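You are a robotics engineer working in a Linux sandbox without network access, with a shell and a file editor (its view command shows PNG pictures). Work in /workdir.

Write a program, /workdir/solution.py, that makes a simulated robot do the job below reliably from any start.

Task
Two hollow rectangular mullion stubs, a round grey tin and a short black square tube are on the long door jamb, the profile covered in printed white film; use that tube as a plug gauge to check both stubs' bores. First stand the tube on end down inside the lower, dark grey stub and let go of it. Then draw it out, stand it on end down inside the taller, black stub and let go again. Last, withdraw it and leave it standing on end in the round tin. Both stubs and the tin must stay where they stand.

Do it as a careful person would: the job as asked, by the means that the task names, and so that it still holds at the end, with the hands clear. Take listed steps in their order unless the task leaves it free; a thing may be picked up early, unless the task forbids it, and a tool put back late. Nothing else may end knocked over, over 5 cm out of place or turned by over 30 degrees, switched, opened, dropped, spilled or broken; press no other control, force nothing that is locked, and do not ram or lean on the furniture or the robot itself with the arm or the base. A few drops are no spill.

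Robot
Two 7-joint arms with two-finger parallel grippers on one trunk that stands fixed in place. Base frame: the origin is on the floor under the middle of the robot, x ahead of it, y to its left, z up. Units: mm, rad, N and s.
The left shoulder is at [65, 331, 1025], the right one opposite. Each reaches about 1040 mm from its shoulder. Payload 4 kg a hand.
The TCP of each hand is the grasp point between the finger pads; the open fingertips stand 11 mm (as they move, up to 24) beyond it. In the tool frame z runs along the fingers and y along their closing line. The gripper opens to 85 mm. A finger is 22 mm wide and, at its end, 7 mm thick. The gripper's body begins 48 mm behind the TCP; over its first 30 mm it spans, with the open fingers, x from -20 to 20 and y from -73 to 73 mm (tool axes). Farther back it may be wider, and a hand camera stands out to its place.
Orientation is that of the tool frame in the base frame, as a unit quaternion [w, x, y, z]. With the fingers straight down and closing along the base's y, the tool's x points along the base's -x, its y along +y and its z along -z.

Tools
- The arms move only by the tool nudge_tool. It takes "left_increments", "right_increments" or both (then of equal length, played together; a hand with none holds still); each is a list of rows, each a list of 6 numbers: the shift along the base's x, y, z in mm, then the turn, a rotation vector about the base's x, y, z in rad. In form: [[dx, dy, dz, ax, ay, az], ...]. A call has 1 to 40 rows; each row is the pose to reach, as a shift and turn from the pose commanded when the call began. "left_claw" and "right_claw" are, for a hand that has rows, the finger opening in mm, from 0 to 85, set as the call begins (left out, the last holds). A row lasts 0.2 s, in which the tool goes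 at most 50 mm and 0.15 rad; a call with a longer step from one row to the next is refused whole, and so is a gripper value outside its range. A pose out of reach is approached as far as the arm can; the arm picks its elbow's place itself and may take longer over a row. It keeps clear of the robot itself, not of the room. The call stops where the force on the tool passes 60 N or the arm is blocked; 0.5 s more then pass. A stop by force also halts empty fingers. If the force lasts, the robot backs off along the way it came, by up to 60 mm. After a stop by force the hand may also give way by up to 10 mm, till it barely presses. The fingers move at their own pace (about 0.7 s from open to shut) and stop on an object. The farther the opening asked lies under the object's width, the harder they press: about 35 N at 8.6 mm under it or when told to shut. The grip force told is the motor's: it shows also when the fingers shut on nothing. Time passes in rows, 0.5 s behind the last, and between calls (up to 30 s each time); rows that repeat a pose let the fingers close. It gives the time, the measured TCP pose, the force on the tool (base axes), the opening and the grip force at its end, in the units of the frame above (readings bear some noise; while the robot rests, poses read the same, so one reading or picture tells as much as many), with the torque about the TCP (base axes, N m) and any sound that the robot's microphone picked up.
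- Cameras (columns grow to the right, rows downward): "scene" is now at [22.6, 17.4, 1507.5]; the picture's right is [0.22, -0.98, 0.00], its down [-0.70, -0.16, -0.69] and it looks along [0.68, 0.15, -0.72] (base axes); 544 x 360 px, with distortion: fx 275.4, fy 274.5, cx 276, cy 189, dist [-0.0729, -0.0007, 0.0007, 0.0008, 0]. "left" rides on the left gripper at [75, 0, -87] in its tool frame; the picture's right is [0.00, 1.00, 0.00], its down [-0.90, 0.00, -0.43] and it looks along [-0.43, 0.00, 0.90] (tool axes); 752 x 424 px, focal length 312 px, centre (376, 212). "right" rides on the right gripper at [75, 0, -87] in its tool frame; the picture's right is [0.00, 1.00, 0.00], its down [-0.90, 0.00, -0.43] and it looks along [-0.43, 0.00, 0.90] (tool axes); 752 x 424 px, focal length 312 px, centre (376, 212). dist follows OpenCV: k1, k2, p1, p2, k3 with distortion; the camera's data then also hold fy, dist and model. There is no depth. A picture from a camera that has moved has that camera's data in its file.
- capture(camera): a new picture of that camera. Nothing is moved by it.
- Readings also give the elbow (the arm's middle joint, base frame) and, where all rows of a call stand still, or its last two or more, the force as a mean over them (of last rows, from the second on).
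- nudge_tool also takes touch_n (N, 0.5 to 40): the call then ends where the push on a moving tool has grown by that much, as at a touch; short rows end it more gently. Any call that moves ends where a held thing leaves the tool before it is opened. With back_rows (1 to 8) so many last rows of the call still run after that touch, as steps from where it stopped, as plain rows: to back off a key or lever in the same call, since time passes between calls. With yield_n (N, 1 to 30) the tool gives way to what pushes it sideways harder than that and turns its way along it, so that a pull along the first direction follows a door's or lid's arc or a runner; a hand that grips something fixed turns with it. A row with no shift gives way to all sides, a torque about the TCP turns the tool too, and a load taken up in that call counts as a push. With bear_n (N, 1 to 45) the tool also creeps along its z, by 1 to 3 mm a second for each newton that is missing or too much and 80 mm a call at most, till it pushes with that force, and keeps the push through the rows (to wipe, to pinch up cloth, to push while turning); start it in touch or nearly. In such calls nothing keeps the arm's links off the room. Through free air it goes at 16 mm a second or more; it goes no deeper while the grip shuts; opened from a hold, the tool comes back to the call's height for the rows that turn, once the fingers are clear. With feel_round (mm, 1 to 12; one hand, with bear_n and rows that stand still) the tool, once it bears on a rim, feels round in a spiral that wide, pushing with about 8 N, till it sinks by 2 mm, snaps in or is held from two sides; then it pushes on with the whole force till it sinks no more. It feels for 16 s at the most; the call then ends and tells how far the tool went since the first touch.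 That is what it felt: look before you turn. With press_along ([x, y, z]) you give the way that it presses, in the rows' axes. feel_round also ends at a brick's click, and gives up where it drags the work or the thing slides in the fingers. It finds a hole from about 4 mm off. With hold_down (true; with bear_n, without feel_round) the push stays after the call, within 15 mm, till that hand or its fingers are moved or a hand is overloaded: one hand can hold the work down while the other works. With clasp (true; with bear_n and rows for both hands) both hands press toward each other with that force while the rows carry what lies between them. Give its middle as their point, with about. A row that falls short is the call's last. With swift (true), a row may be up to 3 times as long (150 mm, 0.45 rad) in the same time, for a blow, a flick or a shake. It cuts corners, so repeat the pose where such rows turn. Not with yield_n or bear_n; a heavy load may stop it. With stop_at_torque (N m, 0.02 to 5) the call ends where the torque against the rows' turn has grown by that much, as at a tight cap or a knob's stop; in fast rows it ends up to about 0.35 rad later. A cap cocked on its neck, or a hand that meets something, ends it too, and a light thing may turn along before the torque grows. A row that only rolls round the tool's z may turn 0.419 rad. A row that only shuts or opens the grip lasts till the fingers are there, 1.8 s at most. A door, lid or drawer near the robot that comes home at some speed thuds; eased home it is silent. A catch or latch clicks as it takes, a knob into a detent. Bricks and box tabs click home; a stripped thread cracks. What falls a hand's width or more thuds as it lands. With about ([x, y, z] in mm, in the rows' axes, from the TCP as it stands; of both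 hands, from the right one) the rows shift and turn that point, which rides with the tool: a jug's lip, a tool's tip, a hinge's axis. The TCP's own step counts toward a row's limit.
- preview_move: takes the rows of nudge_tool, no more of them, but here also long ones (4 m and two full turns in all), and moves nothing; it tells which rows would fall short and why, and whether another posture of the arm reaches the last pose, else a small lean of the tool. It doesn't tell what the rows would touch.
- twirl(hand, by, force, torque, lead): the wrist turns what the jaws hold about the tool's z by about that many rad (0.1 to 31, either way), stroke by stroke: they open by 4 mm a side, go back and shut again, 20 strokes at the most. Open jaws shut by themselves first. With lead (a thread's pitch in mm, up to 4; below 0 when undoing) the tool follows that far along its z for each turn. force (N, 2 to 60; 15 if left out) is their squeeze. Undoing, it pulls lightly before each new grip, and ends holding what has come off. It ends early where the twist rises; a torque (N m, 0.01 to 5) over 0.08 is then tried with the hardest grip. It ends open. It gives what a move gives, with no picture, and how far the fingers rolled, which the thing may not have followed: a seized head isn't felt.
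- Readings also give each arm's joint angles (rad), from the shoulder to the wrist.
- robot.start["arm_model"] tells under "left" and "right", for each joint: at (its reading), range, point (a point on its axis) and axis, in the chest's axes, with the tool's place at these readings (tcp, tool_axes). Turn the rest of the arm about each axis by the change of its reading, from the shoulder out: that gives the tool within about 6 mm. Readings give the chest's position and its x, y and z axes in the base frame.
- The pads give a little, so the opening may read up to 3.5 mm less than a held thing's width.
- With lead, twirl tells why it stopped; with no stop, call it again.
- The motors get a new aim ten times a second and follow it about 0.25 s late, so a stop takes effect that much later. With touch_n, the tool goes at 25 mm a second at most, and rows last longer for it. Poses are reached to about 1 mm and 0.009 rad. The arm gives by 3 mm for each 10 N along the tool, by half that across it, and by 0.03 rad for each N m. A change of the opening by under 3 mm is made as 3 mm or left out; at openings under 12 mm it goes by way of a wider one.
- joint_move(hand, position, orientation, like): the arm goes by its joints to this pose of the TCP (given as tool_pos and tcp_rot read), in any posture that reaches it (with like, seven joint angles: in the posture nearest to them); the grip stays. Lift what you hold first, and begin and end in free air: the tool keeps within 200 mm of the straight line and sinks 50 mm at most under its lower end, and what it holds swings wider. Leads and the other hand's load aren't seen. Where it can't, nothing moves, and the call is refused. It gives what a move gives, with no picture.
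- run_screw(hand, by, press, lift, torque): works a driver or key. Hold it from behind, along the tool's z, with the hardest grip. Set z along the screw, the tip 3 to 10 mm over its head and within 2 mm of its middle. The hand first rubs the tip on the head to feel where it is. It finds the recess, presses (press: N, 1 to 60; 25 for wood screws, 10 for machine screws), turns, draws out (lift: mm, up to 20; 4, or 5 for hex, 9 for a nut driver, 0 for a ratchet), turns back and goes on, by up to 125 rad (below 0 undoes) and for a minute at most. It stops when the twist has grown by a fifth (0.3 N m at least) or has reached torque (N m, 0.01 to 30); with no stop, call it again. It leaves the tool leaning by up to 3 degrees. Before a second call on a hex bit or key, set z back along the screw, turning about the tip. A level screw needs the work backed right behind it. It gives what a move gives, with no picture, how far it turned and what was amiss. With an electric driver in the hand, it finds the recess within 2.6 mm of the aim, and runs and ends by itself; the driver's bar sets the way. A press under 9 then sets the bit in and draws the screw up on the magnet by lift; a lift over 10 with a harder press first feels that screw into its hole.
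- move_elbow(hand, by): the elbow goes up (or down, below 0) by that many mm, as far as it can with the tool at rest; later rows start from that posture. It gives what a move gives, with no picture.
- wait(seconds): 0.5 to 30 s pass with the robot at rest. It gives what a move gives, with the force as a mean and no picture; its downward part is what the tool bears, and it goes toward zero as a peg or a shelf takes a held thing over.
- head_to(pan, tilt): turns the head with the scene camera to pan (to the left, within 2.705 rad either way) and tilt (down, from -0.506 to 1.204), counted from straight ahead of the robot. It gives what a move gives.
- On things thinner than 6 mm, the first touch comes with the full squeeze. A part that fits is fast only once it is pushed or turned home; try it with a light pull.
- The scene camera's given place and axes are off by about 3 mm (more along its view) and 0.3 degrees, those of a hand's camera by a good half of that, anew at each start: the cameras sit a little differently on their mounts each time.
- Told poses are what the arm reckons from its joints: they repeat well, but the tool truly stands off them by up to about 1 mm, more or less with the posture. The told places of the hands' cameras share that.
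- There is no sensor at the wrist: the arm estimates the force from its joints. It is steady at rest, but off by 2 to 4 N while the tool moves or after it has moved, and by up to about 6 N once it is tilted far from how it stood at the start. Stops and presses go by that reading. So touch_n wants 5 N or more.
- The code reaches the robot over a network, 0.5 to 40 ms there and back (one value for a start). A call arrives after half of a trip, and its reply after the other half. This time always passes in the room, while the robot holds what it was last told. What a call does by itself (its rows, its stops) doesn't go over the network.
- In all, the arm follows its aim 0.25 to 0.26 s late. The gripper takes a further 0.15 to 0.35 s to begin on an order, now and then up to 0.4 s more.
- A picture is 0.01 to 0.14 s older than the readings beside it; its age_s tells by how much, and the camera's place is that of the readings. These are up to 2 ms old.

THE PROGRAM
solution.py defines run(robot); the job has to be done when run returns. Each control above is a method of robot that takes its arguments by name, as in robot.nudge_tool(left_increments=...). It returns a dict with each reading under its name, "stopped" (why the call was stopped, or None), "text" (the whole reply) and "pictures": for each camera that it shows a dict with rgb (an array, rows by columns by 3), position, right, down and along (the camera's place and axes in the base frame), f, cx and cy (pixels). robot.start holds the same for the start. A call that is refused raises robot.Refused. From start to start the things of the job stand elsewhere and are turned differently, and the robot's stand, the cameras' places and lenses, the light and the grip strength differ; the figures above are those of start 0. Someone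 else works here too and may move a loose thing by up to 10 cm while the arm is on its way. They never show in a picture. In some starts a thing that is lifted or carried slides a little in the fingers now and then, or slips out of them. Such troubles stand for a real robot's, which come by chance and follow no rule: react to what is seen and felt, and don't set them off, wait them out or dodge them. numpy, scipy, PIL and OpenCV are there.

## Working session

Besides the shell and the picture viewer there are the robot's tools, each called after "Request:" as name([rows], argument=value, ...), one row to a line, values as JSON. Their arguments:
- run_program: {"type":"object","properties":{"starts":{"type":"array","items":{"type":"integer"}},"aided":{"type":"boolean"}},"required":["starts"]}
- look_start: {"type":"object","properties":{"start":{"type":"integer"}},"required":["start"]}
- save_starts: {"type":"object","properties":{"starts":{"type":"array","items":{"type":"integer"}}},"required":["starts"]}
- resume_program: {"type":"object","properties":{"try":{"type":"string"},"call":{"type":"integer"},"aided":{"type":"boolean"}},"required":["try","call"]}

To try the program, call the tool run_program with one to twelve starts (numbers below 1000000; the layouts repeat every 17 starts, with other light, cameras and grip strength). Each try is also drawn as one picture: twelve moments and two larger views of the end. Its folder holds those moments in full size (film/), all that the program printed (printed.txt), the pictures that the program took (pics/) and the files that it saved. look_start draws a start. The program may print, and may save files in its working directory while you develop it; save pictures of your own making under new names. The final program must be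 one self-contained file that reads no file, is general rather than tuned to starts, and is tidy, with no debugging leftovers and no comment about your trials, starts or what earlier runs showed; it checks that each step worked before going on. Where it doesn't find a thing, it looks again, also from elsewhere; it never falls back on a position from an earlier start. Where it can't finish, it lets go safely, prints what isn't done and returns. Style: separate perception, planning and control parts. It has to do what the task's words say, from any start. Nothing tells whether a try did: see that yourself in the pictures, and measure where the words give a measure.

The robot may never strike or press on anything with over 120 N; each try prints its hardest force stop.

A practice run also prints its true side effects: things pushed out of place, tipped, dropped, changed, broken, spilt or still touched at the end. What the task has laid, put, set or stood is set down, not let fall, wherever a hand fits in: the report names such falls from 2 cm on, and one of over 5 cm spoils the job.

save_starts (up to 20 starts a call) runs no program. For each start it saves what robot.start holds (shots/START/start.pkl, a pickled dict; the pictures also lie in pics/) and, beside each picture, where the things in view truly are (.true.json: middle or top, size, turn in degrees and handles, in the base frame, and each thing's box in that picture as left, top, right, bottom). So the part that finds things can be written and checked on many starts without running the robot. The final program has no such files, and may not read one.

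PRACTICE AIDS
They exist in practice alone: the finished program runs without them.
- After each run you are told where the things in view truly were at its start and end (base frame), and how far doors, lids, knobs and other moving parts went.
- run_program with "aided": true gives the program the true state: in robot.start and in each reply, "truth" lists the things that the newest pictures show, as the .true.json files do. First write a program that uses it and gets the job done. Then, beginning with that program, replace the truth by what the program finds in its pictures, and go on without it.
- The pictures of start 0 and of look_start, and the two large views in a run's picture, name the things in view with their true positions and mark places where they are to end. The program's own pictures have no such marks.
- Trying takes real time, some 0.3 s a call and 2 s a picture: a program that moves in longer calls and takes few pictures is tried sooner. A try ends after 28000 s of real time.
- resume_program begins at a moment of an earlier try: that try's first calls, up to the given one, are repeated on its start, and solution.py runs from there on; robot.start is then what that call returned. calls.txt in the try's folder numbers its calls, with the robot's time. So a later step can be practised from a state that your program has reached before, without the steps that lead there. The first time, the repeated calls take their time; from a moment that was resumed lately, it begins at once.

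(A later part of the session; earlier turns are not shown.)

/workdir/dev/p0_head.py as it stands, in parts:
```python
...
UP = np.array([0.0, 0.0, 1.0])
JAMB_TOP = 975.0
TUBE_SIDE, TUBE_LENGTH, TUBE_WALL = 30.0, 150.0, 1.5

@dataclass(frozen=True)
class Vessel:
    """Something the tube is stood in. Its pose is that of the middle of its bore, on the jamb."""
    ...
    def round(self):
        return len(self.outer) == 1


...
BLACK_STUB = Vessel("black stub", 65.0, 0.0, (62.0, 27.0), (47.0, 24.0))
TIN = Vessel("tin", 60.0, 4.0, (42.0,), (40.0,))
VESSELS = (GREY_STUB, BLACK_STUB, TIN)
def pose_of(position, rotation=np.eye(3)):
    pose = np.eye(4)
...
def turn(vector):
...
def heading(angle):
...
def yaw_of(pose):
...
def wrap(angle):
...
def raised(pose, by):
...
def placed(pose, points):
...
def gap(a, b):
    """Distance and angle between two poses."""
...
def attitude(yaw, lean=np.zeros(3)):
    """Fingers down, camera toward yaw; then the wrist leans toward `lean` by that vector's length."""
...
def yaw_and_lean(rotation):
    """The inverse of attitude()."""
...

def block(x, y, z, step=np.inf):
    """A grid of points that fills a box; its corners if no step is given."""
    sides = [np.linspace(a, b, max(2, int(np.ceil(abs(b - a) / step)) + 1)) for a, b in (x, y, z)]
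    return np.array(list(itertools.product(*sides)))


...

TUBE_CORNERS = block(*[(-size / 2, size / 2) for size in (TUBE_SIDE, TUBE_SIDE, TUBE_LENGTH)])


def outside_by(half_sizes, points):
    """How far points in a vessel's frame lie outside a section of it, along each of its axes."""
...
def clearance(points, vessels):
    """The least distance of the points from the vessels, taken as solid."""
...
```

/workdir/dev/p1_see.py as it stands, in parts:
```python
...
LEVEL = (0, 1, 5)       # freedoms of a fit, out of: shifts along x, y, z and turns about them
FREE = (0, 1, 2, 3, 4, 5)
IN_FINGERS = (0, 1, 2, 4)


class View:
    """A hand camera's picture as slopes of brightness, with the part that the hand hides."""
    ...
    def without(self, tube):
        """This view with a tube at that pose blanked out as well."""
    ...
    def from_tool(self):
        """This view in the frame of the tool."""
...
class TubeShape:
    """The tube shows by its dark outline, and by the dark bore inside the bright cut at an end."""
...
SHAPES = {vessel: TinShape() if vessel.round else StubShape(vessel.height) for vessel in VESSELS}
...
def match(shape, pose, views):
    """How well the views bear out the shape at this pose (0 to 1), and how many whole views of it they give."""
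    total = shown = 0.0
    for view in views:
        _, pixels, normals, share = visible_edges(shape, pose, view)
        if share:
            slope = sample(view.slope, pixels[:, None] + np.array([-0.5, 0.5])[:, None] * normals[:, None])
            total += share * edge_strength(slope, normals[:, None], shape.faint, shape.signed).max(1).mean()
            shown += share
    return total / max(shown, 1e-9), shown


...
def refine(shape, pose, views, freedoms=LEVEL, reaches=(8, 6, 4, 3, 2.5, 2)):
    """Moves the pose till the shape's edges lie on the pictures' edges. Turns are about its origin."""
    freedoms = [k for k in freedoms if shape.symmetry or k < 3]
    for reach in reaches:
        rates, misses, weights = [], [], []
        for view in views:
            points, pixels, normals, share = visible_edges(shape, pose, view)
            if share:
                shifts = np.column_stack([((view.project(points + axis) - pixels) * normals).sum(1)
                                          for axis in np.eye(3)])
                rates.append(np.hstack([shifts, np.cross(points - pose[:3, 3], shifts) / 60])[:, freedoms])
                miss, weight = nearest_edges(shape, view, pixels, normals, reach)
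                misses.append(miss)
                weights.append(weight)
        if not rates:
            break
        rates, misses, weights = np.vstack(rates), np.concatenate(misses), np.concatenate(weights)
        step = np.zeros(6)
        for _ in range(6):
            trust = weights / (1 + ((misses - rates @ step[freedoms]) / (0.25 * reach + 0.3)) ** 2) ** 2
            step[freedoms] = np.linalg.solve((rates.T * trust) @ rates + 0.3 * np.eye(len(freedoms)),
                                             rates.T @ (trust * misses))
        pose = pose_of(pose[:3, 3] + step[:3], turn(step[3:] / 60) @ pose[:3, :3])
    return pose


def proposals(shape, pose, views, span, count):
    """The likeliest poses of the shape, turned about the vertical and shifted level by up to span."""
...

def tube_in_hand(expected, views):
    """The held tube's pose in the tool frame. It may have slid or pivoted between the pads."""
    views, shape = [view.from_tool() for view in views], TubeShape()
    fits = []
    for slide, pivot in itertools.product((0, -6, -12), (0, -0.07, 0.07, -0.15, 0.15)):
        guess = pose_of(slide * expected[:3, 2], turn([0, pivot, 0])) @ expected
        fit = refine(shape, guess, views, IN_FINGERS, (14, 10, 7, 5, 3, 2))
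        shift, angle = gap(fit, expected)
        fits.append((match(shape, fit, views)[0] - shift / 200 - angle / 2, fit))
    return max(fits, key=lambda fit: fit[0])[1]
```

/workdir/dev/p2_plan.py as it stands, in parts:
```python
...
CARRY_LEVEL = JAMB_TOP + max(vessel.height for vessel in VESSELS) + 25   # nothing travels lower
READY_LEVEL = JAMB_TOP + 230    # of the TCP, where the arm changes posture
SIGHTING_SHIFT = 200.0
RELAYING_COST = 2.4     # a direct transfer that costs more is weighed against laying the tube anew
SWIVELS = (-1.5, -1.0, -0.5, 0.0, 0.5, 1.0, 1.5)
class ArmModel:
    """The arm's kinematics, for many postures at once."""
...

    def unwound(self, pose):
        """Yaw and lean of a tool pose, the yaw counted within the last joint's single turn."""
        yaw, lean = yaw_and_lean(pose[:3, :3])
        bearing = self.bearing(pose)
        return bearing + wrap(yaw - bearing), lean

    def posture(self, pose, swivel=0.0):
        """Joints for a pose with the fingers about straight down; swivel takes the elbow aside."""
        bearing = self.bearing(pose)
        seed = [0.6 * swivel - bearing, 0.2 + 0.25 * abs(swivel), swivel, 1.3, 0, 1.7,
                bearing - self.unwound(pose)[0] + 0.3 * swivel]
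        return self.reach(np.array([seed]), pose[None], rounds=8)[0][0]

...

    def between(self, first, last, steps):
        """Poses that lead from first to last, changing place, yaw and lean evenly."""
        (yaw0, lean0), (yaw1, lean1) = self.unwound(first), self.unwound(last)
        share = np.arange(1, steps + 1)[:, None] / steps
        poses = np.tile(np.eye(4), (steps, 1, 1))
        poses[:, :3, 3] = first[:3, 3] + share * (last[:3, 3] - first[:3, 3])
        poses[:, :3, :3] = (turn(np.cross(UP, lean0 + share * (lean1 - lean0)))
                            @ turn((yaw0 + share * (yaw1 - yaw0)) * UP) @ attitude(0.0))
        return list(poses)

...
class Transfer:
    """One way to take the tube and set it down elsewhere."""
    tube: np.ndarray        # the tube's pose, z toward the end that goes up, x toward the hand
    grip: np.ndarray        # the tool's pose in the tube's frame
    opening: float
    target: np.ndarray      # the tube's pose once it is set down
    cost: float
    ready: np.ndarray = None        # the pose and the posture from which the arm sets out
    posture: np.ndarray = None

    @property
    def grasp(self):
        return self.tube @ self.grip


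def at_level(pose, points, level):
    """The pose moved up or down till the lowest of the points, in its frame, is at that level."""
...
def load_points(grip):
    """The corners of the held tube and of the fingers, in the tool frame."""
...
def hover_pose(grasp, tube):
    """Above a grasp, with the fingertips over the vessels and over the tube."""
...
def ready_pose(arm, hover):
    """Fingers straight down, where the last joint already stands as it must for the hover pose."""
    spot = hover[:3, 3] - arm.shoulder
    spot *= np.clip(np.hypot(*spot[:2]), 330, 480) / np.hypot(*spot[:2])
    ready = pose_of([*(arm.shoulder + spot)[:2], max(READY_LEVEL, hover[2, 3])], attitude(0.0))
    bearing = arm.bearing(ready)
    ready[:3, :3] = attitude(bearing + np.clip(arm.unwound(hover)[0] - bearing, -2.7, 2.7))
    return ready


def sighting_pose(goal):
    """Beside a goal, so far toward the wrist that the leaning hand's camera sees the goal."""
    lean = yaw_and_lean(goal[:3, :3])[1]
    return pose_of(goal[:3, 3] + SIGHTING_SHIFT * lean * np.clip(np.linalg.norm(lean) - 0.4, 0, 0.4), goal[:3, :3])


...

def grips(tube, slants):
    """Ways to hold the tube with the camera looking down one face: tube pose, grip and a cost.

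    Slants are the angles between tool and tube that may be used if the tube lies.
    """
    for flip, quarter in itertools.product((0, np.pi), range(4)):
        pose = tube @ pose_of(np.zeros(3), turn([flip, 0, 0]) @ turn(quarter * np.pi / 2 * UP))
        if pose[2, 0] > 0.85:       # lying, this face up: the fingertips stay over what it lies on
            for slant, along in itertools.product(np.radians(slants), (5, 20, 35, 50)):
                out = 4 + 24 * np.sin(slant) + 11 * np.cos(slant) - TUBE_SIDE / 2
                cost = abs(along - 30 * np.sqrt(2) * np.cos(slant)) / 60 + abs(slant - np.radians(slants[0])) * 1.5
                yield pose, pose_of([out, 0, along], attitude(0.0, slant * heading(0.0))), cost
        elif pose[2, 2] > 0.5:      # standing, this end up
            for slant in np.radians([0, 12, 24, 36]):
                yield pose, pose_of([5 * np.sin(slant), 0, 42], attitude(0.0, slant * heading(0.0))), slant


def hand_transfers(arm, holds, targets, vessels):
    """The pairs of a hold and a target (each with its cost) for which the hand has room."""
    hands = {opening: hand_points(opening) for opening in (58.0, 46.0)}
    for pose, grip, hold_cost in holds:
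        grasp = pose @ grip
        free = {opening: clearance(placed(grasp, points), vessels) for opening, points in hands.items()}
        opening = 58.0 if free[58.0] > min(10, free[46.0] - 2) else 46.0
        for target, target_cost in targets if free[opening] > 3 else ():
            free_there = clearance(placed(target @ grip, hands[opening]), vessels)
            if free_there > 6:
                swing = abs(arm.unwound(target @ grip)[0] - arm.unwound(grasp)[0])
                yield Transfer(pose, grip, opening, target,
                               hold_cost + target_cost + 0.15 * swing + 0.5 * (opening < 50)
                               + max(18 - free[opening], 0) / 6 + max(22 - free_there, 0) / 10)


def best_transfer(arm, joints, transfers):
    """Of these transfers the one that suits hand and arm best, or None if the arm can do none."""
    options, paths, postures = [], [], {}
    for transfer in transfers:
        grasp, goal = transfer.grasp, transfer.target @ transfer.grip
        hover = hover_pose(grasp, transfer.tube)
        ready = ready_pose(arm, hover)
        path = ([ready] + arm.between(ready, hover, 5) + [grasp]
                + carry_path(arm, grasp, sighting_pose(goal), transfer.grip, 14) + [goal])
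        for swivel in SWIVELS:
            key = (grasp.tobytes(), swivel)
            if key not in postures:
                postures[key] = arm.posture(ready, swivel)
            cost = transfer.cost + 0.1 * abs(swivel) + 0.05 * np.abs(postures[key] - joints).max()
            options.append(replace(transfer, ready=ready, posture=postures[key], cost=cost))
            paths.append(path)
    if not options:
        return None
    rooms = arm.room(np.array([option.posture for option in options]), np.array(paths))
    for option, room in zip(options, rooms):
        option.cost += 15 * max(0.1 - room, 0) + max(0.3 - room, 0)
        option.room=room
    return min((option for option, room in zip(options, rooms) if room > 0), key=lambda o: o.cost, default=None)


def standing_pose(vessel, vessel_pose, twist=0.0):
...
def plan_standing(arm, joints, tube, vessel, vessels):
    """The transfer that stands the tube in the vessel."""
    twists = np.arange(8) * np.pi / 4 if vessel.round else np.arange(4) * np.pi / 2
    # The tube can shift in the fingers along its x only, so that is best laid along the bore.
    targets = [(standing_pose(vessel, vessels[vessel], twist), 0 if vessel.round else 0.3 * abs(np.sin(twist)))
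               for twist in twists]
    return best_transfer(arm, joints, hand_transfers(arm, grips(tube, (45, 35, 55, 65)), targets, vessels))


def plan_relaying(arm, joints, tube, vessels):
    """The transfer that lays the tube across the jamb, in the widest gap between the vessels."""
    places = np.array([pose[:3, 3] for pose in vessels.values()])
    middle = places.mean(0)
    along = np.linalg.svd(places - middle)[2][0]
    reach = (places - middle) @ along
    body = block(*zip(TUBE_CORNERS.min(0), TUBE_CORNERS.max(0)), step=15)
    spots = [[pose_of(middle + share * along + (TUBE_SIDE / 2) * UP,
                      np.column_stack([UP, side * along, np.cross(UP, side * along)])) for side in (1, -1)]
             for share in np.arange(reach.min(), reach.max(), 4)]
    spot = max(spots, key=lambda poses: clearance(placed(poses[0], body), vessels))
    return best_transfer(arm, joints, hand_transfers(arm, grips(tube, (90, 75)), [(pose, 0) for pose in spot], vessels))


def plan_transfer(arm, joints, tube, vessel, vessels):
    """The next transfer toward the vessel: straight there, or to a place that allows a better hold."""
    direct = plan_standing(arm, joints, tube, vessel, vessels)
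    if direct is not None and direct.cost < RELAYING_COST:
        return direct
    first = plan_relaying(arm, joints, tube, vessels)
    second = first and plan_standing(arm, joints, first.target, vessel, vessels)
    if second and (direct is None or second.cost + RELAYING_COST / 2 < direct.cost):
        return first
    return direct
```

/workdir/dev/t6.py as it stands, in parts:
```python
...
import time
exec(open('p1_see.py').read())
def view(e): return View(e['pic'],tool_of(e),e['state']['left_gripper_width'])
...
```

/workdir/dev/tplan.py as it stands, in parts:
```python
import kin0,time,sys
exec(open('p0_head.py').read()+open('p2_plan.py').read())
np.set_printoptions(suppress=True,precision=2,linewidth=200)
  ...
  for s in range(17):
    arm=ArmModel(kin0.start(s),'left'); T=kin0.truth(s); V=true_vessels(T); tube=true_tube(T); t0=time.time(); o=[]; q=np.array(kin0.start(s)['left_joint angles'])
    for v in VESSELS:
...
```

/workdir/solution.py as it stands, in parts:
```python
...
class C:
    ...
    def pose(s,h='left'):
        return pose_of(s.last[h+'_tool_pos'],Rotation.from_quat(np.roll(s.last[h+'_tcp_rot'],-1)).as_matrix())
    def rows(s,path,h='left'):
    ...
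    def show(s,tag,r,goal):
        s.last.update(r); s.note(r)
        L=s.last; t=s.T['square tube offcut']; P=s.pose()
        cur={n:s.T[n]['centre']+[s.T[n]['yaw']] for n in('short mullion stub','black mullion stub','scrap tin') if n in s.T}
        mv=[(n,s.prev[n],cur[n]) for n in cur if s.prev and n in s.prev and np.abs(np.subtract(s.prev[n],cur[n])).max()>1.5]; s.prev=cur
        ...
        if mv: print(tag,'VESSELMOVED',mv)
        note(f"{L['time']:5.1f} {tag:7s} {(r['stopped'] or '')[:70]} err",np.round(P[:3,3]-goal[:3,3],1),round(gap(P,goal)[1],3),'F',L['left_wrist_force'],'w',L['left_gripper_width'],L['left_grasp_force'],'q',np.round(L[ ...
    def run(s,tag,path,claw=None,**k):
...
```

```bash
cd /workdir/dev && python3 - <<'E'
s=open('p1_see.py').read()
s=s[:s.index('def tube_in_hand')]
s=s.replace('''FREE = (0, 1, 2, 3, 4, 5)''','''UPRIGHT = (0, 1, 2, 5)
FREE = (0, 1, 2, 3, 4, 5)''').replace("IN_FINGERS = (0, 1, 2, 4)",'''IN_FINGERS = (0, 1, 2, 4)
FAIR, GOOD = 0.35, 0.5      # of a match
WORK_MIDDLE, WORK_SPAN = np.array([450.0, 250.0, JAMB_TOP]), 400.0      # where things are searched for''')
s=s.replace('''    """How well the views bear out the shape at this pose (0 to 1), and how many whole views of it they give."""''','''    """How well the views bear out the shape at this pose, up to 1. A glimpse counts for less."""''')
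s=s.replace("    return total / max(shown, 1e-9), shown","    return total / (shown + 0.1)")
s+='''def fits_around(shape, guess, views, span, favour=0.0):
    """Matches and poses of the shape within span of the guess and at its height, best first."""
    fits = []
    for start in [guess] + proposals(shape, guess, views, span, 8):
        pose = refine(shape, start, views)
        if len(views) > 1:      # the camera may sit a few mm off its told height
            pose = refine(shape, pose, views, UPRIGHT, (4, 3, 2))
        off = pose[2, 3] - guess[2, 3]
        if abs(off) < 10:
            fits.append((match(shape, pose, views) + favour * (start is guess), raised(pose, -off)))
    return best_first(fits)


def best_first(fits):
    return sorted(fits, key=lambda fit: -fit[0])


def apart(pose, others):
    return all(gap(pose, other)[0] > 45 for other in others)


def find_vessels(views, known):
    """The vessels that the views show, each at a place of its own."""
    fits = []
    for vessel in VESSELS:
        guess, span = (known[vessel], 130.0) if vessel in known else (pose_of(WORK_MIDDLE), WORK_SPAN)
        fits += [(*fit, vessel) for fit in fits_around(SHAPES[vessel], guess, views, span, 0.03)]
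    found = {}
    for quality, pose, vessel in best_first(fits):
        if quality > FAIR and vessel not in found and apart(pose, found.values()):
            found[vessel] = pose
            note('vessel', vessel.name, quality, pose, [round(q, 2) for q, p, v in best_first(fits) if v == vessel and gap(p, pose)[0] > 20][:1])
    return found


def sight_vessel(views, vessel, vessels):
    """The pose of a vessel from close by, or None if it isn't seen."""
    others = [pose for other, pose in vessels.items() if other != vessel]
    fits = [fit for fit in fits_around(SHAPES[vessel], vessels[vessel], views, 110.0, 0.02) if apart(fit[1], others)]
    if fits: note('sight', vessel.name, *fits[0], [round(q, 2) for q, p in fits if gap(p, fits[0][1])[0] > 20][:1])
    return fits[0][1] if fits and fits[0][0] > FAIR else None


def tube_shape(tube):
    return TubeShape(sunk=BLACK_STUB.height if tube[2, 2] > 0.5 else 0.0)


def track_tube(views, tube):
    """The tube's pose if it is about where it was, else None."""
    fits = fits_around(tube_shape(tube), tube, views, 110.0, 0.06)
    if fits: note('track', *fits[0], [round(q, 2) for q, p in fits if gap(p, fits[0][1])[0] > 20][:1])
    if fits and fits[0][0] > FAIR:
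        pose = min((fits[0][1] @ symmetry for symmetry in TUBE_SYMMETRIES), key=lambda pose: gap(pose, tube)[1])
        shift, angle = gap(pose, tube)
        if shift < 12 and angle < 0.15:
            return pose
    return None


def lying(height):
    return pose_of(WORK_MIDDLE + (height + TUBE_SIDE / 2) * UP, turn([0, np.pi / 2, 0]))


def standing(height):
    return pose_of(WORK_MIDDLE + (height + TUBE_LENGTH / 2) * UP)


def leaning(upright, vessels):
    """The upright tube tilted about its top, so that it rests on the nearest vessel's rim."""
    top = placed(upright, TUBE_LENGTH / 2 * UP)
    vessel = min(vessels, key=lambda vessel: gap(vessels[vessel], upright)[0])
    local = placed(np.linalg.inv(vessels[vessel]), top)[:2]
    room = np.array(vessel.inner) - 17
    inside = local * min(1, room[0] / np.linalg.norm(local)) if vessel.round else np.clip(local, -room, room)
    axis = top - placed(vessels[vessel], np.array([*inside, vessel.height]))
    axis /= np.linalg.norm(axis)
    return pose_of(top - TUBE_LENGTH / 2 * axis, Rotation.align_vectors(axis, UP)[0].as_matrix() @ upright[:3, :3])


def find_resting_tube(views):
    """Match and pose of the tube where it lies or stands on the jamb or in a vessel."""
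    fits = best_first(fit for guess in (lying(0), standing(TIN.floor / 2))
                      for fit in fits_around(tube_shape(guess), guess, views, WORK_SPAN))
    if fits: note('tube', *fits[0], [round(q, 2) for q, p in fits if gap(p, fits[0][1])[0] > 20][:1])
    return fits[0] if fits else (0.0, None)


def find_fallen_tube(views, vessels):
    """Match and pose of the tube wherever it may have fallen: propped up, leaning or beside the jamb."""
    guesses = [pose for height in (-45, -25, 15, 30, 45, 65)
               for pose in proposals(TubeShape(), lying(height), views, WORK_SPAN, 6)]
    guesses += [leaning(pose, vessels) for height in ((-3, -14, -25) if vessels else ())
                for pose in proposals(TubeShape(), standing(height), views, WORK_SPAN, 6)]
    poses = [refine(tube_shape(guess), guess, views, FREE, (14, 12, 10, 8, 6, 4, 3, 2, 2)) for guess in guesses]
    fits = best_first((match(tube_shape(pose), pose, views), pose) for pose in poses)
    if fits: note('fallen', *fits[0], [round(q, 2) for q, p in fits if gap(p, fits[0][1])[0] > 20][:1])
    return fits[0] if fits else (0.0, None)


def stands_in(tube, vessel, vessel_pose):
    foot = placed(np.linalg.inv(vessel_pose) @ tube, -TUBE_LENGTH / 2 * UP[None])
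    return bool(tube[2, 2] > 0.99 and abs(foot[0, 2] - vessel.floor) < 10
                and outside_by(vessel.inner, foot).max() < 5 - TUBE_SIDE / 2)


def rests_plainly(tube, vessels):
    """Whether the tube, at this pose, is clear of all walls: in a vessel or beside them."""
    return (any(stands_in(tube, *item) for item in vessels.items())
            or clearance(placed(tube, TUBE_BODY), vessels) > -6)


def read_scene(views, known):
    """The tube's pose (or None) and the poses of the vessels that are found."""
    quality, tube = find_resting_tube(views)
    vessels = find_vessels([view.without(tube) for view in views] if quality > GOOD else views, known)
    if quality < GOOD or not rests_plainly(tube, vessels):
        quality, tube = find_fallen_tube(views, vessels)
    return tube if quality > GOOD else None, vessels


def tube_in_hand(views, expected, shape=TubeShape()):
    """The tube's pose in the tool frame, or None. It may have slid or pivoted between the pads."""
    down = -views[0].tool[2, :3]
    views = [view.from_tool() for view in views]
    fits = []
    for slide, pivot in itertools.product((0, 6, 13), (0, -0.07, 0.07, -0.15, 0.15)):
        guess = pose_of(slide * down, turn([0, pivot, 0])) @ expected
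        pose = refine(shape, guess, views, IN_FINGERS, (14, 10, 7, 5, 3, 2))
        shift, angle = gap(pose, expected)
        fits.append((match(shape, pose, views) - shift / 200 - angle / 2, pose))
    quality, pose = best_first(fits)[0]
    note('inhand', quality, np.linalg.inv(expected) @ pose)
    return pose if quality > 0.25 else None


'''
open('p1_see.py','w').write(s)

h=open('p0_head.py').read()
h=h.replace('''TUBE_CORNERS = block(*[(-size / 2, size / 2) for size in (TUBE_SIDE, TUBE_SIDE, TUBE_LENGTH)])
''','''TUBE_BOX = [(-size / 2, size / 2) for size in (TUBE_SIDE, TUBE_SIDE, TUBE_LENGTH)]
TUBE_CORNERS, TUBE_BODY = block(*TUBE_BOX), block(*TUBE_BOX, step=15)
TUBE_SYMMETRIES = [pose_of(np.zeros(3), turn([flip, 0, 0]) @ turn(quarter * np.pi / 2 * UP))
                   for flip in (0, np.pi) for quarter in range(4)]
''')
h=h.replace('''def block(''','''def turning(first, last, swing):
    """Yaw and lean of a first tool pose and their changes to the last; the yaw's is the one nearest to swing."""
    (yaw, lean), (last_yaw, last_lean) = yaw_and_lean(first[:3, :3]), yaw_and_lean(last[:3, :3])
    return yaw, lean, swing + wrap(last_yaw - yaw - swing), last_lean - lean


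def between(first, last, steps, swing=0.0):
    """Tool poses that lead from first to last, changing place, yaw and lean evenly."""
    yaw, lean, yaw_change, lean_change = turning(first, last, swing)
    share = np.arange(1, steps + 1)[:, None] / steps
    poses = np.tile(np.eye(4), (steps, 1, 1))
    poses[:, :3, 3] = first[:3, 3] + share * (last[:3, 3] - first[:3, 3])
    poses[:, :3, :3] = (turn(np.cross(UP, lean + share * lean_change))
                        @ turn((yaw + share * yaw_change) * UP) @ attitude(0.0))
    return list(poses)


def steps_between(first, last, shift, swing=0.0):
    """How many steps of at most that shift, and of a gentle turn, lead from first to last."""
    _, _, yaw_change, lean_change = turning(first, last, swing)
    return max(1, int(np.ceil(max(gap(first, last)[0] / shift, (abs(yaw_change) + np.linalg.norm(lean_change)) / 0.11))))


def block(''')
open('p0_head.py','w').write(h)

p=open('p2_plan.py').read()
a=p.index('    def between(self'); b=p.index('@dataclass\nclass Transfer')
p=p[:a].rstrip()+'\n\n\n'+p[b:]
p=p.replace('''    def unwound(self, pose):
        """Yaw and lean of a tool pose, the yaw counted within the last joint's single turn."""
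        yaw, lean = yaw_and_lean(pose[:3, :3])
        bearing = self.bearing(pose)
        return bearing + wrap(yaw - bearing), lean''','''    def unwound(self, pose):
        """The yaw of a tool pose, counted within the last joint's single turn."""
        bearing = self.bearing(pose)
        return bearing + wrap(yaw_and_lean(pose[:3, :3])[0] - bearing)''')
p=p.replace("self.unwound(pose)[0]","self.unwound(pose)").replace("arm.unwound(hover)[0]","arm.unwound(hover)")
p=p.replace('''    cost: float
''','''    swing: float            # the hand's turn about the vertical on the way
    cost: float
''')
a=p.index('def sighting_pose'); b=p.index('def grips')
p=p[:a]+'''def sighting_pose(goal, origin):
    """Beside a goal, on the origin's side, from where the camera sees the goal past the held tube."""
    lean = yaw_and_lean(goal[:3, :3])[1]
    side = goal[:3, 1] * np.copysign(1, goal[:3, 1] @ (origin[:3, 3] - goal[:3, 3]))
    back = lean * min(100, max(0, 400 * (np.linalg.norm(lean) - 0.45)))
    return pose_of(goal[:3, 3] + 55 * side + back, goal[:3, :3])


def carried(pose, grip):
    """The pose moved up or down till all that is carried is just above the carrying level."""
    return at_level(pose, load_points(grip), CARRY_LEVEL)


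def carry_path(first, last, grip, steps, swing):
    points = load_points(grip)
    return [at_level(pose, points, CARRY_LEVEL) for pose in [first] + between(first, last, steps, swing)]


'''+p[b:]
p=p.replace('''    for flip, quarter in itertools.product((0, np.pi), range(4)):
        pose = tube @ pose_of(np.zeros(3), turn([flip, 0, 0]) @ turn(quarter * np.pi / 2 * UP))
''','''    for pose in tube @ np.array(TUBE_SYMMETRIES):
''')
p=p.replace('''                swing = abs(arm.unwound(target @ grip)[0] - arm.unwound(grasp)[0])
                yield Transfer(pose, grip, opening, target,
                               hold_cost + target_cost + 0.15 * swing''','''                swing = arm.unwound(target @ grip) - arm.unwound(grasp)
                yield Transfer(pose, grip, opening, target, swing,
                               hold_cost + target_cost + 0.15 * abs(swing)''')
p=p.replace('''arm.between(ready, hover, 5) + [grasp]
                + carry_path(arm, grasp, sighting_pose(goal), transfer.grip, 14) + [goal])''','''between(ready, hover, 5) + [grasp]
                + carry_path(grasp, sighting_pose(goal, grasp), transfer.grip, 14, transfer.swing)
                + [carried(goal, transfer.grip), goal])''')
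p=p.replace("    body = block(*zip(TUBE_CORNERS.min(0), TUBE_CORNERS.max(0)), step=15)\n","").replace("placed(poses[0], body)","placed(poses[0], TUBE_BODY)")
p=p.replace("    if direct is not None and direct.cost < RELAYING_COST:","    if abs(tube[2, 2]) > 0.5 or direct is not None and direct.cost < RELAYING_COST:")
p=p.replace("SIGHTING_SHIFT = 200.0\n","")
p=p.replace('''    cost: float
    ready''','''    cost: float
    vessel: Vessel = None           # that the target is in
    ready''')
p=p.replace('''    return best_transfer(arm, joints, hand_transfers(arm, grips(tube, (45, 35, 55, 65)), targets, vessels))''','''    transfer = best_transfer(arm, joints, hand_transfers(arm, grips(tube, (45, 35, 55, 65)), targets, vessels))
    return transfer and replace(transfer, vessel=vessel)''')
open('p2_plan.py','w').write(p)
E
cat > p3_act.py <<'E'
# ======================================================================================
# Control
# ======================================================================================

class Setback(Exception):
    """A step didn't work out."""


class Hand:
    """Guarded moves of one arm, and its camera."""

    def __init__(self, robot, side):
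        self.robot, self.side, self.readings = robot, side, robot.start

    def read(self, name):
        return np.array(self.readings[f"{self.side}_{name}"], float)

    @property
    def pose(self):
        return pose_of(self.read("tool_pos"), Rotation.from_quat(np.roll(self.read("tcp_rot"), -1)).as_matrix())

    @property
    def joints(self):
        return self.read("joint angles")

    @property
    def holds_tube(self):
        return TUBE_SIDE - 6 < self.read("gripper_width") < TUBE_SIDE + 7 and self.read("grasp_force") > 5

    def look(self):
        picture = self.robot.capture(camera=self.side)["pictures"][self.side]
        return View(picture, self.pose, float(self.read("gripper_width")))

    def follow(self, path, **options):
        """Runs along the poses; gives the reason if it is stopped on the way."""
        for first in range(0, len(path), 40):
            here = self.pose
            rows = [np.r_[pose[:3, 3] - here[:3, 3], Rotation.from_matrix(pose[:3, :3] @ here[:3, :3].T).as_rotvec()]
                    for pose in path[first:first + 40]]
            self.readings = self.robot.nudge_tool(**{f"{self.side}_increments": np.array(rows).tolist()}, **options)
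            if self.readings["stopped"]:
                return self.readings["stopped"]
        return None

    def travel(self, path):
        """Runs along poses in free air, and makes sure of arriving."""
        stopped = self.follow(path)
        shift, angle = gap(self.pose, path[-1])
        if stopped or shift > 8 or angle > 0.06:
            raise Setback(f"the hand didn't get where it should ({stopped or 'out of reach'})")

    def move(self, goal, step=30.0):
        self.travel(between(self.pose, goal, steps_between(self.pose, goal, step)))

    def rise(self, level):
        if self.pose[2, 3] < level - 3:
            goal = raised(self.pose, level - self.pose[2, 3])
            self.follow(between(self.pose, goal, steps_between(self.pose, goal, 20)))

    def feel_toward(self, goal, force):
        """Creeps toward the goal; tells whether a touch ended it."""
        return bool(self.follow(between(self.pose, goal, steps_between(self.pose, goal, 4)), touch_n=force))

    def set_fingers(self, opening):
        self.follow([self.pose], **{f"{self.side}_claw": opening})

    def take_posture(self, pose, joints):
        self.readings = self.robot.joint_move(
            hand=self.side, position=pose[:3, 3].tolist(), like=joints.tolist(),
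            orientation=np.roll(Rotation.from_matrix(pose[:3, :3]).as_quat(), 1).tolist())
        if self.readings["stopped"]:
            raise Setback(f"the arm didn't get into its posture ({self.readings['stopped']})")


# ======================================================================================
# The job
# ======================================================================================

ATTEMPTS = 7        # for each vessel
PARKING = np.array([330.0, -250.0, 1220.0])     # of the idle right hand
LOOKOUT_ATTITUDE = attitude(np.radians(-45), np.radians(15) * heading(np.radians(150)))
LOOKOUTS = [pose_of([x, y, JAMB_TOP + 250], LOOKOUT_ATTITUDE) for x, y in
            ((350, 130), (470, 260), (580, 380), (520, 170), (380, 60), (380, 350))]
FIRST_LOOKOUTS = 3      # the others serve when something isn't found


class Job:
    def __init__(self, robot):
        self.robot = robot
        self.hand, self.arm = Hand(robot, "left"), ArmModel(robot.start, "left")
        self.tube, self.vessels = None, {}

    def park_idle_hand(self):
        idle = Hand(self.robot, "right")
        idle.move(pose_of(PARKING, idle.pose[:3, :3]))

    def survey(self):
        """Looks at the jamb from above, from ever more places, till all four things are found."""
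        self.tube, known, views = None, self.vessels, []
        self.hand.rise(READY_LEVEL)
        first = sorted(LOOKOUTS[:FIRST_LOOKOUTS], key=lambda pose: gap(pose, self.hand.pose)[0])
        self.hand.take_posture(first[0], self.arm.posture(first[0]))
        for count, lookout in enumerate(first + LOOKOUTS[FIRST_LOOKOUTS:], 1):
            if count > 1:
                self.hand.move(lookout, 40)
            views.append(self.hand.look())
            if count >= FIRST_LOOKOUTS:
                tube, known = read_scene(views, known)
                self.vessels = {**self.vessels, **known}
                if tube is not None and len(known) == len(VESSELS):
                    self.tube = tube
                    return
        missing = [vessel.name for vessel in VESSELS if vessel not in known] + ["tube"] * (tube is None)
        raise Setback(f"not found: {', '.join(missing)}")

    def take(self, transfer):
        """Shuts the fingers on the tube, looking at it twice on the way."""
        hand = self.hand
        hand.set_fingers(transfer.opening)
        hand.take_posture(transfer.ready, transfer.posture)
        hand.move(hover_pose(transfer.grasp, transfer.tube))
        tube = track_tube([hand.look()], transfer.tube)
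        if tube is None:
            raise Setback("the tube isn't where it was")
        transfer.tube = tube
        hand.move(hover_pose(transfer.grasp, tube))
        hand.feel_toward(transfer.grasp, 10)
        if gap(hand.pose, transfer.grasp)[0] > 7:
            raise Setback("the hand met something on its way to the tube")
        if tube_in_hand([hand.look()], np.linalg.inv(transfer.grip), tube_shape(tube)) is None:
            raise Setback("the tube isn't between the fingers")
        hand.set_fingers(0)
        self.check_hold()

    def check_hold(self):
        if not self.hand.holds_tube:
            raise Setback("the tube isn't in the fingers")

    def carry(self, goal, grip, swing):
        """Lifts the tube straight up and brings it over the goal."""
        self.hand.move(carried(self.hand.pose, grip), 15)
        self.check_hold()
        here = self.hand.pose
        self.hand.travel(carry_path(here, goal, grip, steps_between(here, goal, 25, swing), swing))
        self.check_hold()

    def aim(self, transfer):
        """Brings the tube over its target, and sees how it sits in the fingers and where the vessel is now."""
        hand, vessel, goal = self.hand, transfer.vessel, transfer.target @ transfer.grip
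        self.carry(sighting_pose(goal, transfer.grasp), transfer.grip, transfer.swing)
        views = [hand.look()]
        self.carry(goal, transfer.grip, 0.0)
        views.append(hand.look())
        held = tube_in_hand(views, np.linalg.inv(transfer.grip))
        if held is None:
            raise Setback("the tube doesn't sit in the fingers as it should")
        grip, target = np.linalg.inv(held), transfer.target
        if vessel:
            pose = sight_vessel([view.without(view.tool @ held) for view in views], vessel, self.vessels)
            if pose is None or gap(pose, self.vessels[vessel])[0] > 15:
                raise Setback(f"the {vessel.name} isn't where it was")
            twist = yaw_of(target) - yaw_of(pose)
            target = standing_pose(vessel, pose, twist if vessel.round else np.pi / 2 * round(twist / (np.pi / 2)))
        return target @ grip, grip

    def lower(self, goal, grip, rim):
        """Lowers the tube to the goal till it rests there; rim is how far above that it could meet something."""
        hand = self.hand
        hand.move(carried(goal, grip))
        hand.move(raised(goal, min(rim + 20, hand.pose[2, 3] - goal[2, 3])), 15)
        touched = hand.feel_toward(raised(goal, -15), 6)
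        if 5 < hand.pose[2, 3] - goal[2, 3] < 25:     # it has slid in the fingers, or the touch was false
            touched = hand.feel_toward(raised(goal, -15), 7)
        self.check_hold()
        if not touched or hand.pose[2, 3] - goal[2, 3] > 25:
            raise Setback("the tube didn't come to rest where it should")

    def release(self, opening, tube):
        self.hand.set_fingers(opening)
        if self.hand.read("gripper_width") < opening - 6:
            raise Setback("the fingers didn't open")
        self.hand.move(hover_pose(self.hand.pose, tube), 20)

    def put_back(self, transfer, last_joint):
        """Sets a tube that is still held down where it was taken from."""
        hand = self.hand
        try:
            self.carry(transfer.grasp, transfer.grip, hand.joints[-1] - last_joint)
            self.lower(transfer.grasp, transfer.grip, BLACK_STUB.height)
        except (Setback, self.robot.Refused):
            if hand.holds_tube:
                hand.feel_toward(raised(hand.pose, JAMB_TOP - 45 - hand.pose[2, 3]), 7)
        hand.set_fingers(transfer.opening)

    def shift_tube(self, transfer):
        """Does one transfer. Whatever happens, the hand is empty afterwards."""
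        last_joint = None
        try:
            self.take(transfer)
            last_joint = self.hand.joints[-1]
            goal, grip = self.aim(transfer)
            self.lower(goal, grip, transfer.vessel.height if transfer.vessel else 0.0)
            self.release(transfer.opening, transfer.target)
        except (Setback, self.robot.Refused):
            if self.hand.holds_tube and last_joint is not None:
                self.put_back(transfer, last_joint)
            else:
                self.hand.set_fingers(transfer.opening)
            raise

    def stand_tube_in(self, vessel):
        """Tells whether the tube has been stood in the vessel, let go, and seen to stand there."""
        for _ in range(ATTEMPTS):
            try:
                if self.tube is None:
                    self.survey()
                tube, self.tube = self.tube, None
                transfer = plan_transfer(self.arm, self.hand.joints, tube, vessel, self.vessels)
                if transfer is None:
                    raise Setback("there is no room to take hold of the tube")
                note('plan', vessel.name, transfer.vessel is not None, transfer.cost, transfer.room, transfer.grip)
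                self.shift_tube(transfer)
                self.survey()
                if transfer.vessel and stands_in(self.tube, vessel, self.vessels[vessel]):
                    return True
            except (Setback, self.robot.Refused) as setback:
                print(f"Setback with the {vessel.name}: {setback}.")
        return False


def run(robot):
    job = Job(robot)
    job.park_idle_hand()
    for done, vessel in enumerate(VESSELS):
        if not job.stand_tube_in(vessel):
            job.hand.rise(READY_LEVEL)
            print("Not done: standing the tube in the " + ", then the ".join(v.name for v in VESSELS[done:]) + ".")
            return
    print("Both bores are checked and the tube stands in the tin.")
E
cat > p9_dev.py <<'E'


# ---- development wrapper
import pickle, time, traceback
np.set_printoptions(suppress=True, precision=2, linewidth=250)
def note(*a):
    def f(x):
        if isinstance(x, np.ndarray) and x.shape == (4, 4):
            return f"{x[:3,3].round(1)} yaw {np.degrees(yaw_of(x)):.0f} z {x[:3,2]}"
        return f"{x:.2f}" if isinstance(x, (float, np.floating)) else str(x)
    with open('trace.txt', 'a') as o: print(*map(f, a), file=o)
class Recorder:
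    def __init__(s, r): s.r = r; s.start = r.start; s.Refused = r.Refused; s.log = []; s.T = {}; s.last = dict(r.start); s.n = 0
    def __getattr__(s, name):
        def call(**k):
            s.n += 1
            k = fault(s, name, k)
            r = getattr(s.r, name)(**k)
            for t in r.get('truth', []): s.T[t['name'] + ('_top' if 'top' in t else '')] = t
            if name == 'capture':
                s.log.append(dict(tag=f'p{len(s.log)}', cam=k['camera'], pic=r['pictures'][k['camera']], truth=dict(s.T), state={a: b for a, b in s.last.items() if a not in ('pictures', 'truth', 'arm_model')}))
                note(f'#{s.n} picture p{len(s.log)-1}')
            else:
                s.last.update(r); t = s.T.get('square tube offcut', {})
                note(f'#{s.n}', r['time'], name, {a: b for a, b in k.items() if a in ('touch_n', 'left_claw')} or '', (r['stopped'] or '')[:75], r['left_tool_pos'], 'w', r['left_gripper_width'], r['left_grasp_force'], 'F', r['left_wrist_force'], 'q', np.round(r['left_joint angles'], 2), t.get('centre', ''), t.get('yaw', ''), t.get('tilt', ''), r.get('sound', '') or '')
            return r
        return call
def fault(s, name, k): return k
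_run = run
def run(robot):
    r = Recorder(robot)
    try: _run(r)
    finally: pickle.dump(r.log, open('log.pkl', 'wb'))
E
cat > build.sh <<'E'
cd /workdir/dev; cat p0_head.py p1_see.py p2_plan.py p3_act.py p9_dev.py $1 > ../solution.py
E
sh build.sh; python3 tplan.py | cut -c1-150; cat > t11.py <<'E'
import kin0
exec(open('../solution.py').read())
arm=ArmModel(kin0.start(0),'left')
for L in LOOKOUTS:
    q=arm.posture(L); print(L[:3,3],q,arm.room(q[None],np.array([[L]])))
for i in range(3):
    seq=sorted(LOOKOUTS[:3],key=lambda p:gap(p,LOOKOUTS[i])[0])+LOOKOUTS[3:]; path=[]
    for a,b in zip(seq,seq[1:]): path+=between(a,b,5)
    print(arm.room(arm.posture(seq[0])[None],np.array([path])))
E
python3 t11.py
```

```text
[ 350.  130. 1225.] [ 0.63 -0.08  0.01  1.39  0.03  1.57  0.17] [0.48]
[ 470.  260. 1225.] [ 0.08  0.09 -0.01  1.22 -0.11  1.59  0.69] [0.45]
[ 580.  380. 1225.] [-0.2   0.41  0.    0.8  -0.18  1.74  0.94] [0.31]
[ 520.  170. 1225.] [ 0.3   0.26  0.    1.01 -0.06  1.61  0.48] [0.43]
[ 380.   60. 1225.] [0.75 0.09 0.01 1.23 0.05 1.57 0.06] [0.47]
[ 380.  350. 1225.] [-0.26 -0.11 -0.02  1.42 -0.18  1.64  1.  ] [0.4]
[0.27]
[0.3]
[0.35]Traceback (most recent call last):
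  File "/workdir/dev/tplan.py", line 22, in <module>
    o.append(desc(P,V)); tube=P.target; q=P.posture
             ~~~~^^^^^
  File "/workdir/dev/tplan.py", line 14, in desc
    return f"{'ST' if t.target[2,2]>.5 else 'RELAY'} c {t.cost:.1f} pk {np.degrees(yaw_and_lean(t.grasp[:3,:3])[0]):4.0f} phi {np.degrees(np.linalg.norm(yaw_and_lean(t.grip[:3,:3])[1])):2.0f} al {t.grip[2,3]:2.0f} w {t.opening:.0f} pl {np.degrees(yaw_and_lean(g[:3,:3])[0]):4.0f} r {t.room:.2f} fr {clearance(placed(t.grasp,hand_points(t.opening)),V):.0f}/{clearance(placed(g,hand_points(t.opening)),V):.0f}"
                                                                                                                                                                                                                                                                                           ^^^^^^
AttributeError: 'Transfer' object has no attribute 'room'
```

```bash
cd /workdir/dev && python3 - <<'E'
p=open('p2_plan.py').read()
p=p.replace("        option.room=room\n","        option.room = room  # DEV\n").replace("    posture: np.ndarray = None\n","    posture: np.ndarray = None\n    room: float = 0  # DEV\n")
open('p2_plan.py','w').write(p)
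E
sh build.sh; python3 tplan.py | cut -c1-142
```

```text
 0 ST c 1.1 pk  -50 phi 45 al 35 w 58 pl   46 r 0.12 fr 42/27 | ST c 0.2 pk  -44 phi  0 al 42 w 58 pl  -13 r 0.25 fr 53/33 | ST c 0.2 pk  -13 
 1 ST c 2.2 pk  101 phi 45 al 50 w 58 pl  136 r 0.18 fr 13/48 | ST c 0.2 pk   46 phi  0 al 42 w 58 pl   80 r 0.25 fr 47/33 | ST c 0.2 pk   80 
 2 ST c 0.9 pk  -45 phi 45 al 35 w 58 pl  136 r 0.14 fr 18/43 | ST c 0.1 pk  -44 phi  0 al 42 w 58 pl  -63 r 0.25 fr 47/33 | ST c 0.4 pk -153 
 3 RELAY c 0.5 pk   -2 phi 90 al  5 w 58 pl  -45 r 0.12 fr 34/37 | ST c 0.8 pk  -45 phi 45 al 35 w 58 pl  136 r 0.14 fr 52/43 | ST c 0.1 pk -1
 4 RELAY c 0.4 pk   95 phi 90 al  5 w 58 pl  139 r 0.20 fr 40/34 | ST c 0.9 pk  -41 phi 45 al 35 w 58 pl   46 r 0.17 fr 51/27 | ST c 0.2 pk -1
 5 ST c 1.0 pk  -70 phi 45 al 35 w 58 pl  136 r 0.12 fr 24/26 | ST c 0.2 pk -134 phi  0 al 42 w 58 pl -164 r 0.25 fr 53/33 | ST c 0.4 pk  -74 
 6 ST c 1.0 pk  -45 phi 45 al 35 w 58 pl   46 r 0.12 fr 56/27 | ST c 0.1 pk  -44 phi  0 al 42 w 58 pl  -45 r 0.25 fr 53/33 | ST c 0.4 pk -135 
 7 ST c 1.8 pk   -3 phi 55 al 50 w 58 pl  136 r 0.07 fr 36/51 | ST c 0.1 pk  -44 phi  0 al 42 w 58 pl  -38 r 0.25 fr 46/33 | ST c 0.4 pk -128 
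 8 ST c 0.9 pk  -45 phi 45 al 35 w 58 pl  136 r 0.14 fr 22/43 | ST c 0.2 pk -134 phi  0 al 42 w 58 pl -156 r 0.25 fr 53/33 | ST c 0.4 pk -156 
 9 ST c 1.2 pk  -45 phi 45 al 50 w 58 pl  136 r 0.14 fr 22/58 | ST c 0.2 pk  -44 phi  0 al 42 w 58 pl   11 r 0.25 fr 53/33 | ST c 0.5 pk  -79 
10 ST c 0.7 pk   37 phi 45 al 20 w 58 pl  136 r 0.13 fr 18/29 | ST c 0.2 pk   46 phi  0 al 42 w 58 pl   10 r 0.25 fr 53/33 | ST c 0.6 pk  100 
11 RELAY c 2.4 pk  132 phi 90 al 50 w 58 pl  136 r 0.11 fr 23/9 | ST c 1.1 pk  -44 phi 35 al 35 w 58 pl  136 r 0.15 fr 20/43 | ST c 0.1 pk -13
12 ST c 1.0 pk  -46 phi 45 al 35 w 58 pl   46 r 0.17 fr 40/27 | ST c 0.2 pk -134 phi  0 al 42 w 58 pl -138 r 0.18 fr 53/33 | ST c 0.2 pk  -48 
13 RELAY c 1.0 pk  118 phi 75 al 20 w 58 pl  139 r 0.11 fr 28/21 | ST c 0.8 pk  -41 phi 45 al 35 w 58 pl  136 r 0.19 fr 31/37 | ST c 0.1 pk -1
14 RELAY c 0.6 pk   47 phi 90 al  5 w 58 pl  -41 r 0.17 fr 52/50 | ST c 0.7 pk  -41 phi 45 al 35 w 58 pl  136 r 0.18 fr 47/43 | ST c 0.1 pk  -
15 ST c 2.4 pk   -0 phi 55 al 50 w 58 pl  136 r 0.04 fr 24/60 | ST c 0.1 pk  -44 phi  0 al 42 w 58 pl  -56 r 0.25 fr 53/33 | ST c 0.4 pk -146 
16 RELAY c 0.4 pk   62 phi 90 al  5 w 58 pl  138 r 0.23 fr 49/36 | ST c 0.9 pk  -42 phi 45 al 35 w 58 pl   46 r 0.18 fr 53/27 | ST c 0.2 pk -1
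```

Request:
run_program(starts=[20,9], aided=true)

```text
start 20: the program crashed; ended at 448 s after 133 calls; force stops 0; side effects: none; picture: runs/006_start20/film.png
truly, at the start (base frame, mm): square tube offcut middle [544.0, 322.0, 990.0], turned -92.0 degrees; short mullion stub bore top [322.0, 112.0, 975.0], turned -44.0 degrees; black mullion stub bore top [429.0, 207.0, 975.0], turned -123.0 degrees; scrap tin top [650.0, 439.0, 979.0], turned -45.0 degrees; short mullion stub middle [325.0, 109.0, 997.0], turned -44.0 degrees; black mullion stub middle [427.0, 204.0, 1007.0], turned -123.0 degrees; jamb end channel middle [231.0, 16.0, 959.0], slid to 7.0 (shut 0.0, open 20.0); scrap tin middle [650.0, 439.0, 1005.0], turned -45.0 degrees; white wedge middle [665.0, 99.0, 935.0], turned -45.0 degrees; black head profile middle [330.0, 794.0, 952.0], turned -45.0 degrees
truly, at the end (base frame, mm): square tube offcut middle [318.0, 118.0, 1050.0], turned 44.0 degrees; short mullion stub bore top [325.0, 114.0, 975.0], turned -46.0 degrees; black mullion stub bore top [429.0, 207.0, 975.0], turned -123.0 degrees; scrap tin top [650.0, 439.0, 979.0], turned -45.0 degrees; black mullion stub middle [427.0, 204.0, 1007.0], turned -123.0 degrees; short mullion stub middle [328.0, 111.0, 997.0], turned -46.0 degrees; scrap tin middle [650.0, 439.0, 1005.0], turned -45.0 degrees; jamb end channel middle [231.0, 16.0, 959.0], slid to 7.0 (shut 0.0, open 20.0); white wedge middle [665.0, 99.0, 935.0], turned -45.0 degrees; long grey offcut middle [443.0, -336.0, 805.0], turned -35.0 degrees; driver bit middle [502.0, -243.0, 810.0], turned 49.0 degrees; driver bit middle [510.0, -250.0, 810.0], turned 49.0 degrees
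truly, parts that move: jamb end channel slides from 0 (shut) to 20 (open) mm: 7 at the start, 7 to 7 on the way, 7 at the end
Setback with the grey stub: the grey stub isn't where it was.
Setback with the grey stub: not found: tube.
Traceback (most recent call last):
  File "solution.py", line 1050, in run
    try: _run(r)
         ~~~~^^^
  File "solution.py", line 1014, in run
    if not job.stand_tube_in(vessel):
           ~~~~~~~~~~~~~~~~~^^^^^^^^
  File "solution.py", line 1001, in stand_tube_in
    self.shift_tube(transfer)
    ~~~~~~~~~~~~~~~^^^^^^^^^^
  File "solution.py", line 978, in shift_tube
    self.take(transfer)
    ~~~~~~~~~^^^^^^^^^^
  File "solution.py", line 901, in take
    tube = track_tube([hand.look()], transfer.tube)
  File "solution.py", line 450, in track_tube
    fits = fits_around(tube_shape(tube), tube, views, 110.0, 0.06)
  File "solution.py", line 404, in fits_around
    for start in [guess] + proposals(shape, guess, views, span, 8):
                           ~~~~~~~~~^^^^^^^^^^^^^^^^^^^^^^^^^^^^^^
  File "solution.py", line 370, in proposals
    inner, margin = int(span / cell), int(np.hypot(*points[:, :2].T).max() / cell) + 2
                                          ~~~~~~~~~~~~~~~~~~~~~~~~~~~~~~^^
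ValueError: zero-size array to reduction operation maximum which has no identity

start 9: the program ran to its end; ended at 348 s after 126 calls; force stops 0; side effects: none; picture: runs/006_start9/film.png
truly, at the start (base frame, mm): square tube offcut middle [544.0, 403.0, 990.0], turned 45.0 degrees; short mullion stub bore top [322.0, 182.0, 975.0], turned -44.0 degrees; black mullion stub bore top [456.0, 339.0, 975.0], turned 11.0 degrees; scrap tin top [646.0, 464.0, 979.0], turned -22.0 degrees; black mullion stub middle [460.0, 340.0, 1007.0], turned 11.0 degrees; short mullion stub middle [325.0, 180.0, 997.0], turned -44.0 degrees; jamb end channel middle [231.0, 86.0, 959.0], slid to 7.0 (shut 0.0, open 20.0); scrap tin middle [646.0, 464.0, 1005.0], turned -22.0 degrees; white wedge middle [665.0, 170.0, 935.0], turned -45.0 degrees; front jamb screw middle [707.0, 566.0, 964.0], turned -45.0 degrees; short black offcut middle [535.0, -133.0, 812.0], turned 61.0 degrees; teal tapping block middle [569.0, -123.0, 813.0], turned -25.0 degrees
truly, at the end (base frame, mm): square tube offcut middle [648.0, 462.0, 1054.0], turned -137.0 degrees; short mullion stub bore top [322.0, 182.0, 975.0], turned -44.0 degrees; black mullion stub bore top [456.0, 339.0, 975.0], turned 11.0 degrees; scrap tin top [646.0, 464.0, 979.0], turned -22.0 degrees; short mullion stub middle [325.0, 180.0, 997.0], turned -44.0 degrees; jamb end channel middle [231.0, 86.0, 959.0], slid to 7.0 (shut 0.0, open 20.0); black mullion stub middle [460.0, 340.0, 1007.0], turned 11.0 degrees; white wedge middle [665.0, 170.0, 935.0], turned -45.0 degrees; long grey offcut middle [443.0, -265.0, 805.0], turned -35.0 degrees; long thin white offcut middle [450.0,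 -314.0, 802.0], turned -30.0 degrees; steel air screwdriver middle [507.0, -339.0, 834.0], turned -27.0 degrees
truly, parts that move: jamb end channel slides from 0 (shut) to 20 (open) mm: 7 at the start, 7 to 7 on the way, 7 at the end
Setback with the black stub: the tube isn't where it was.
Both bores are checked and the tube stands in the tin.
```

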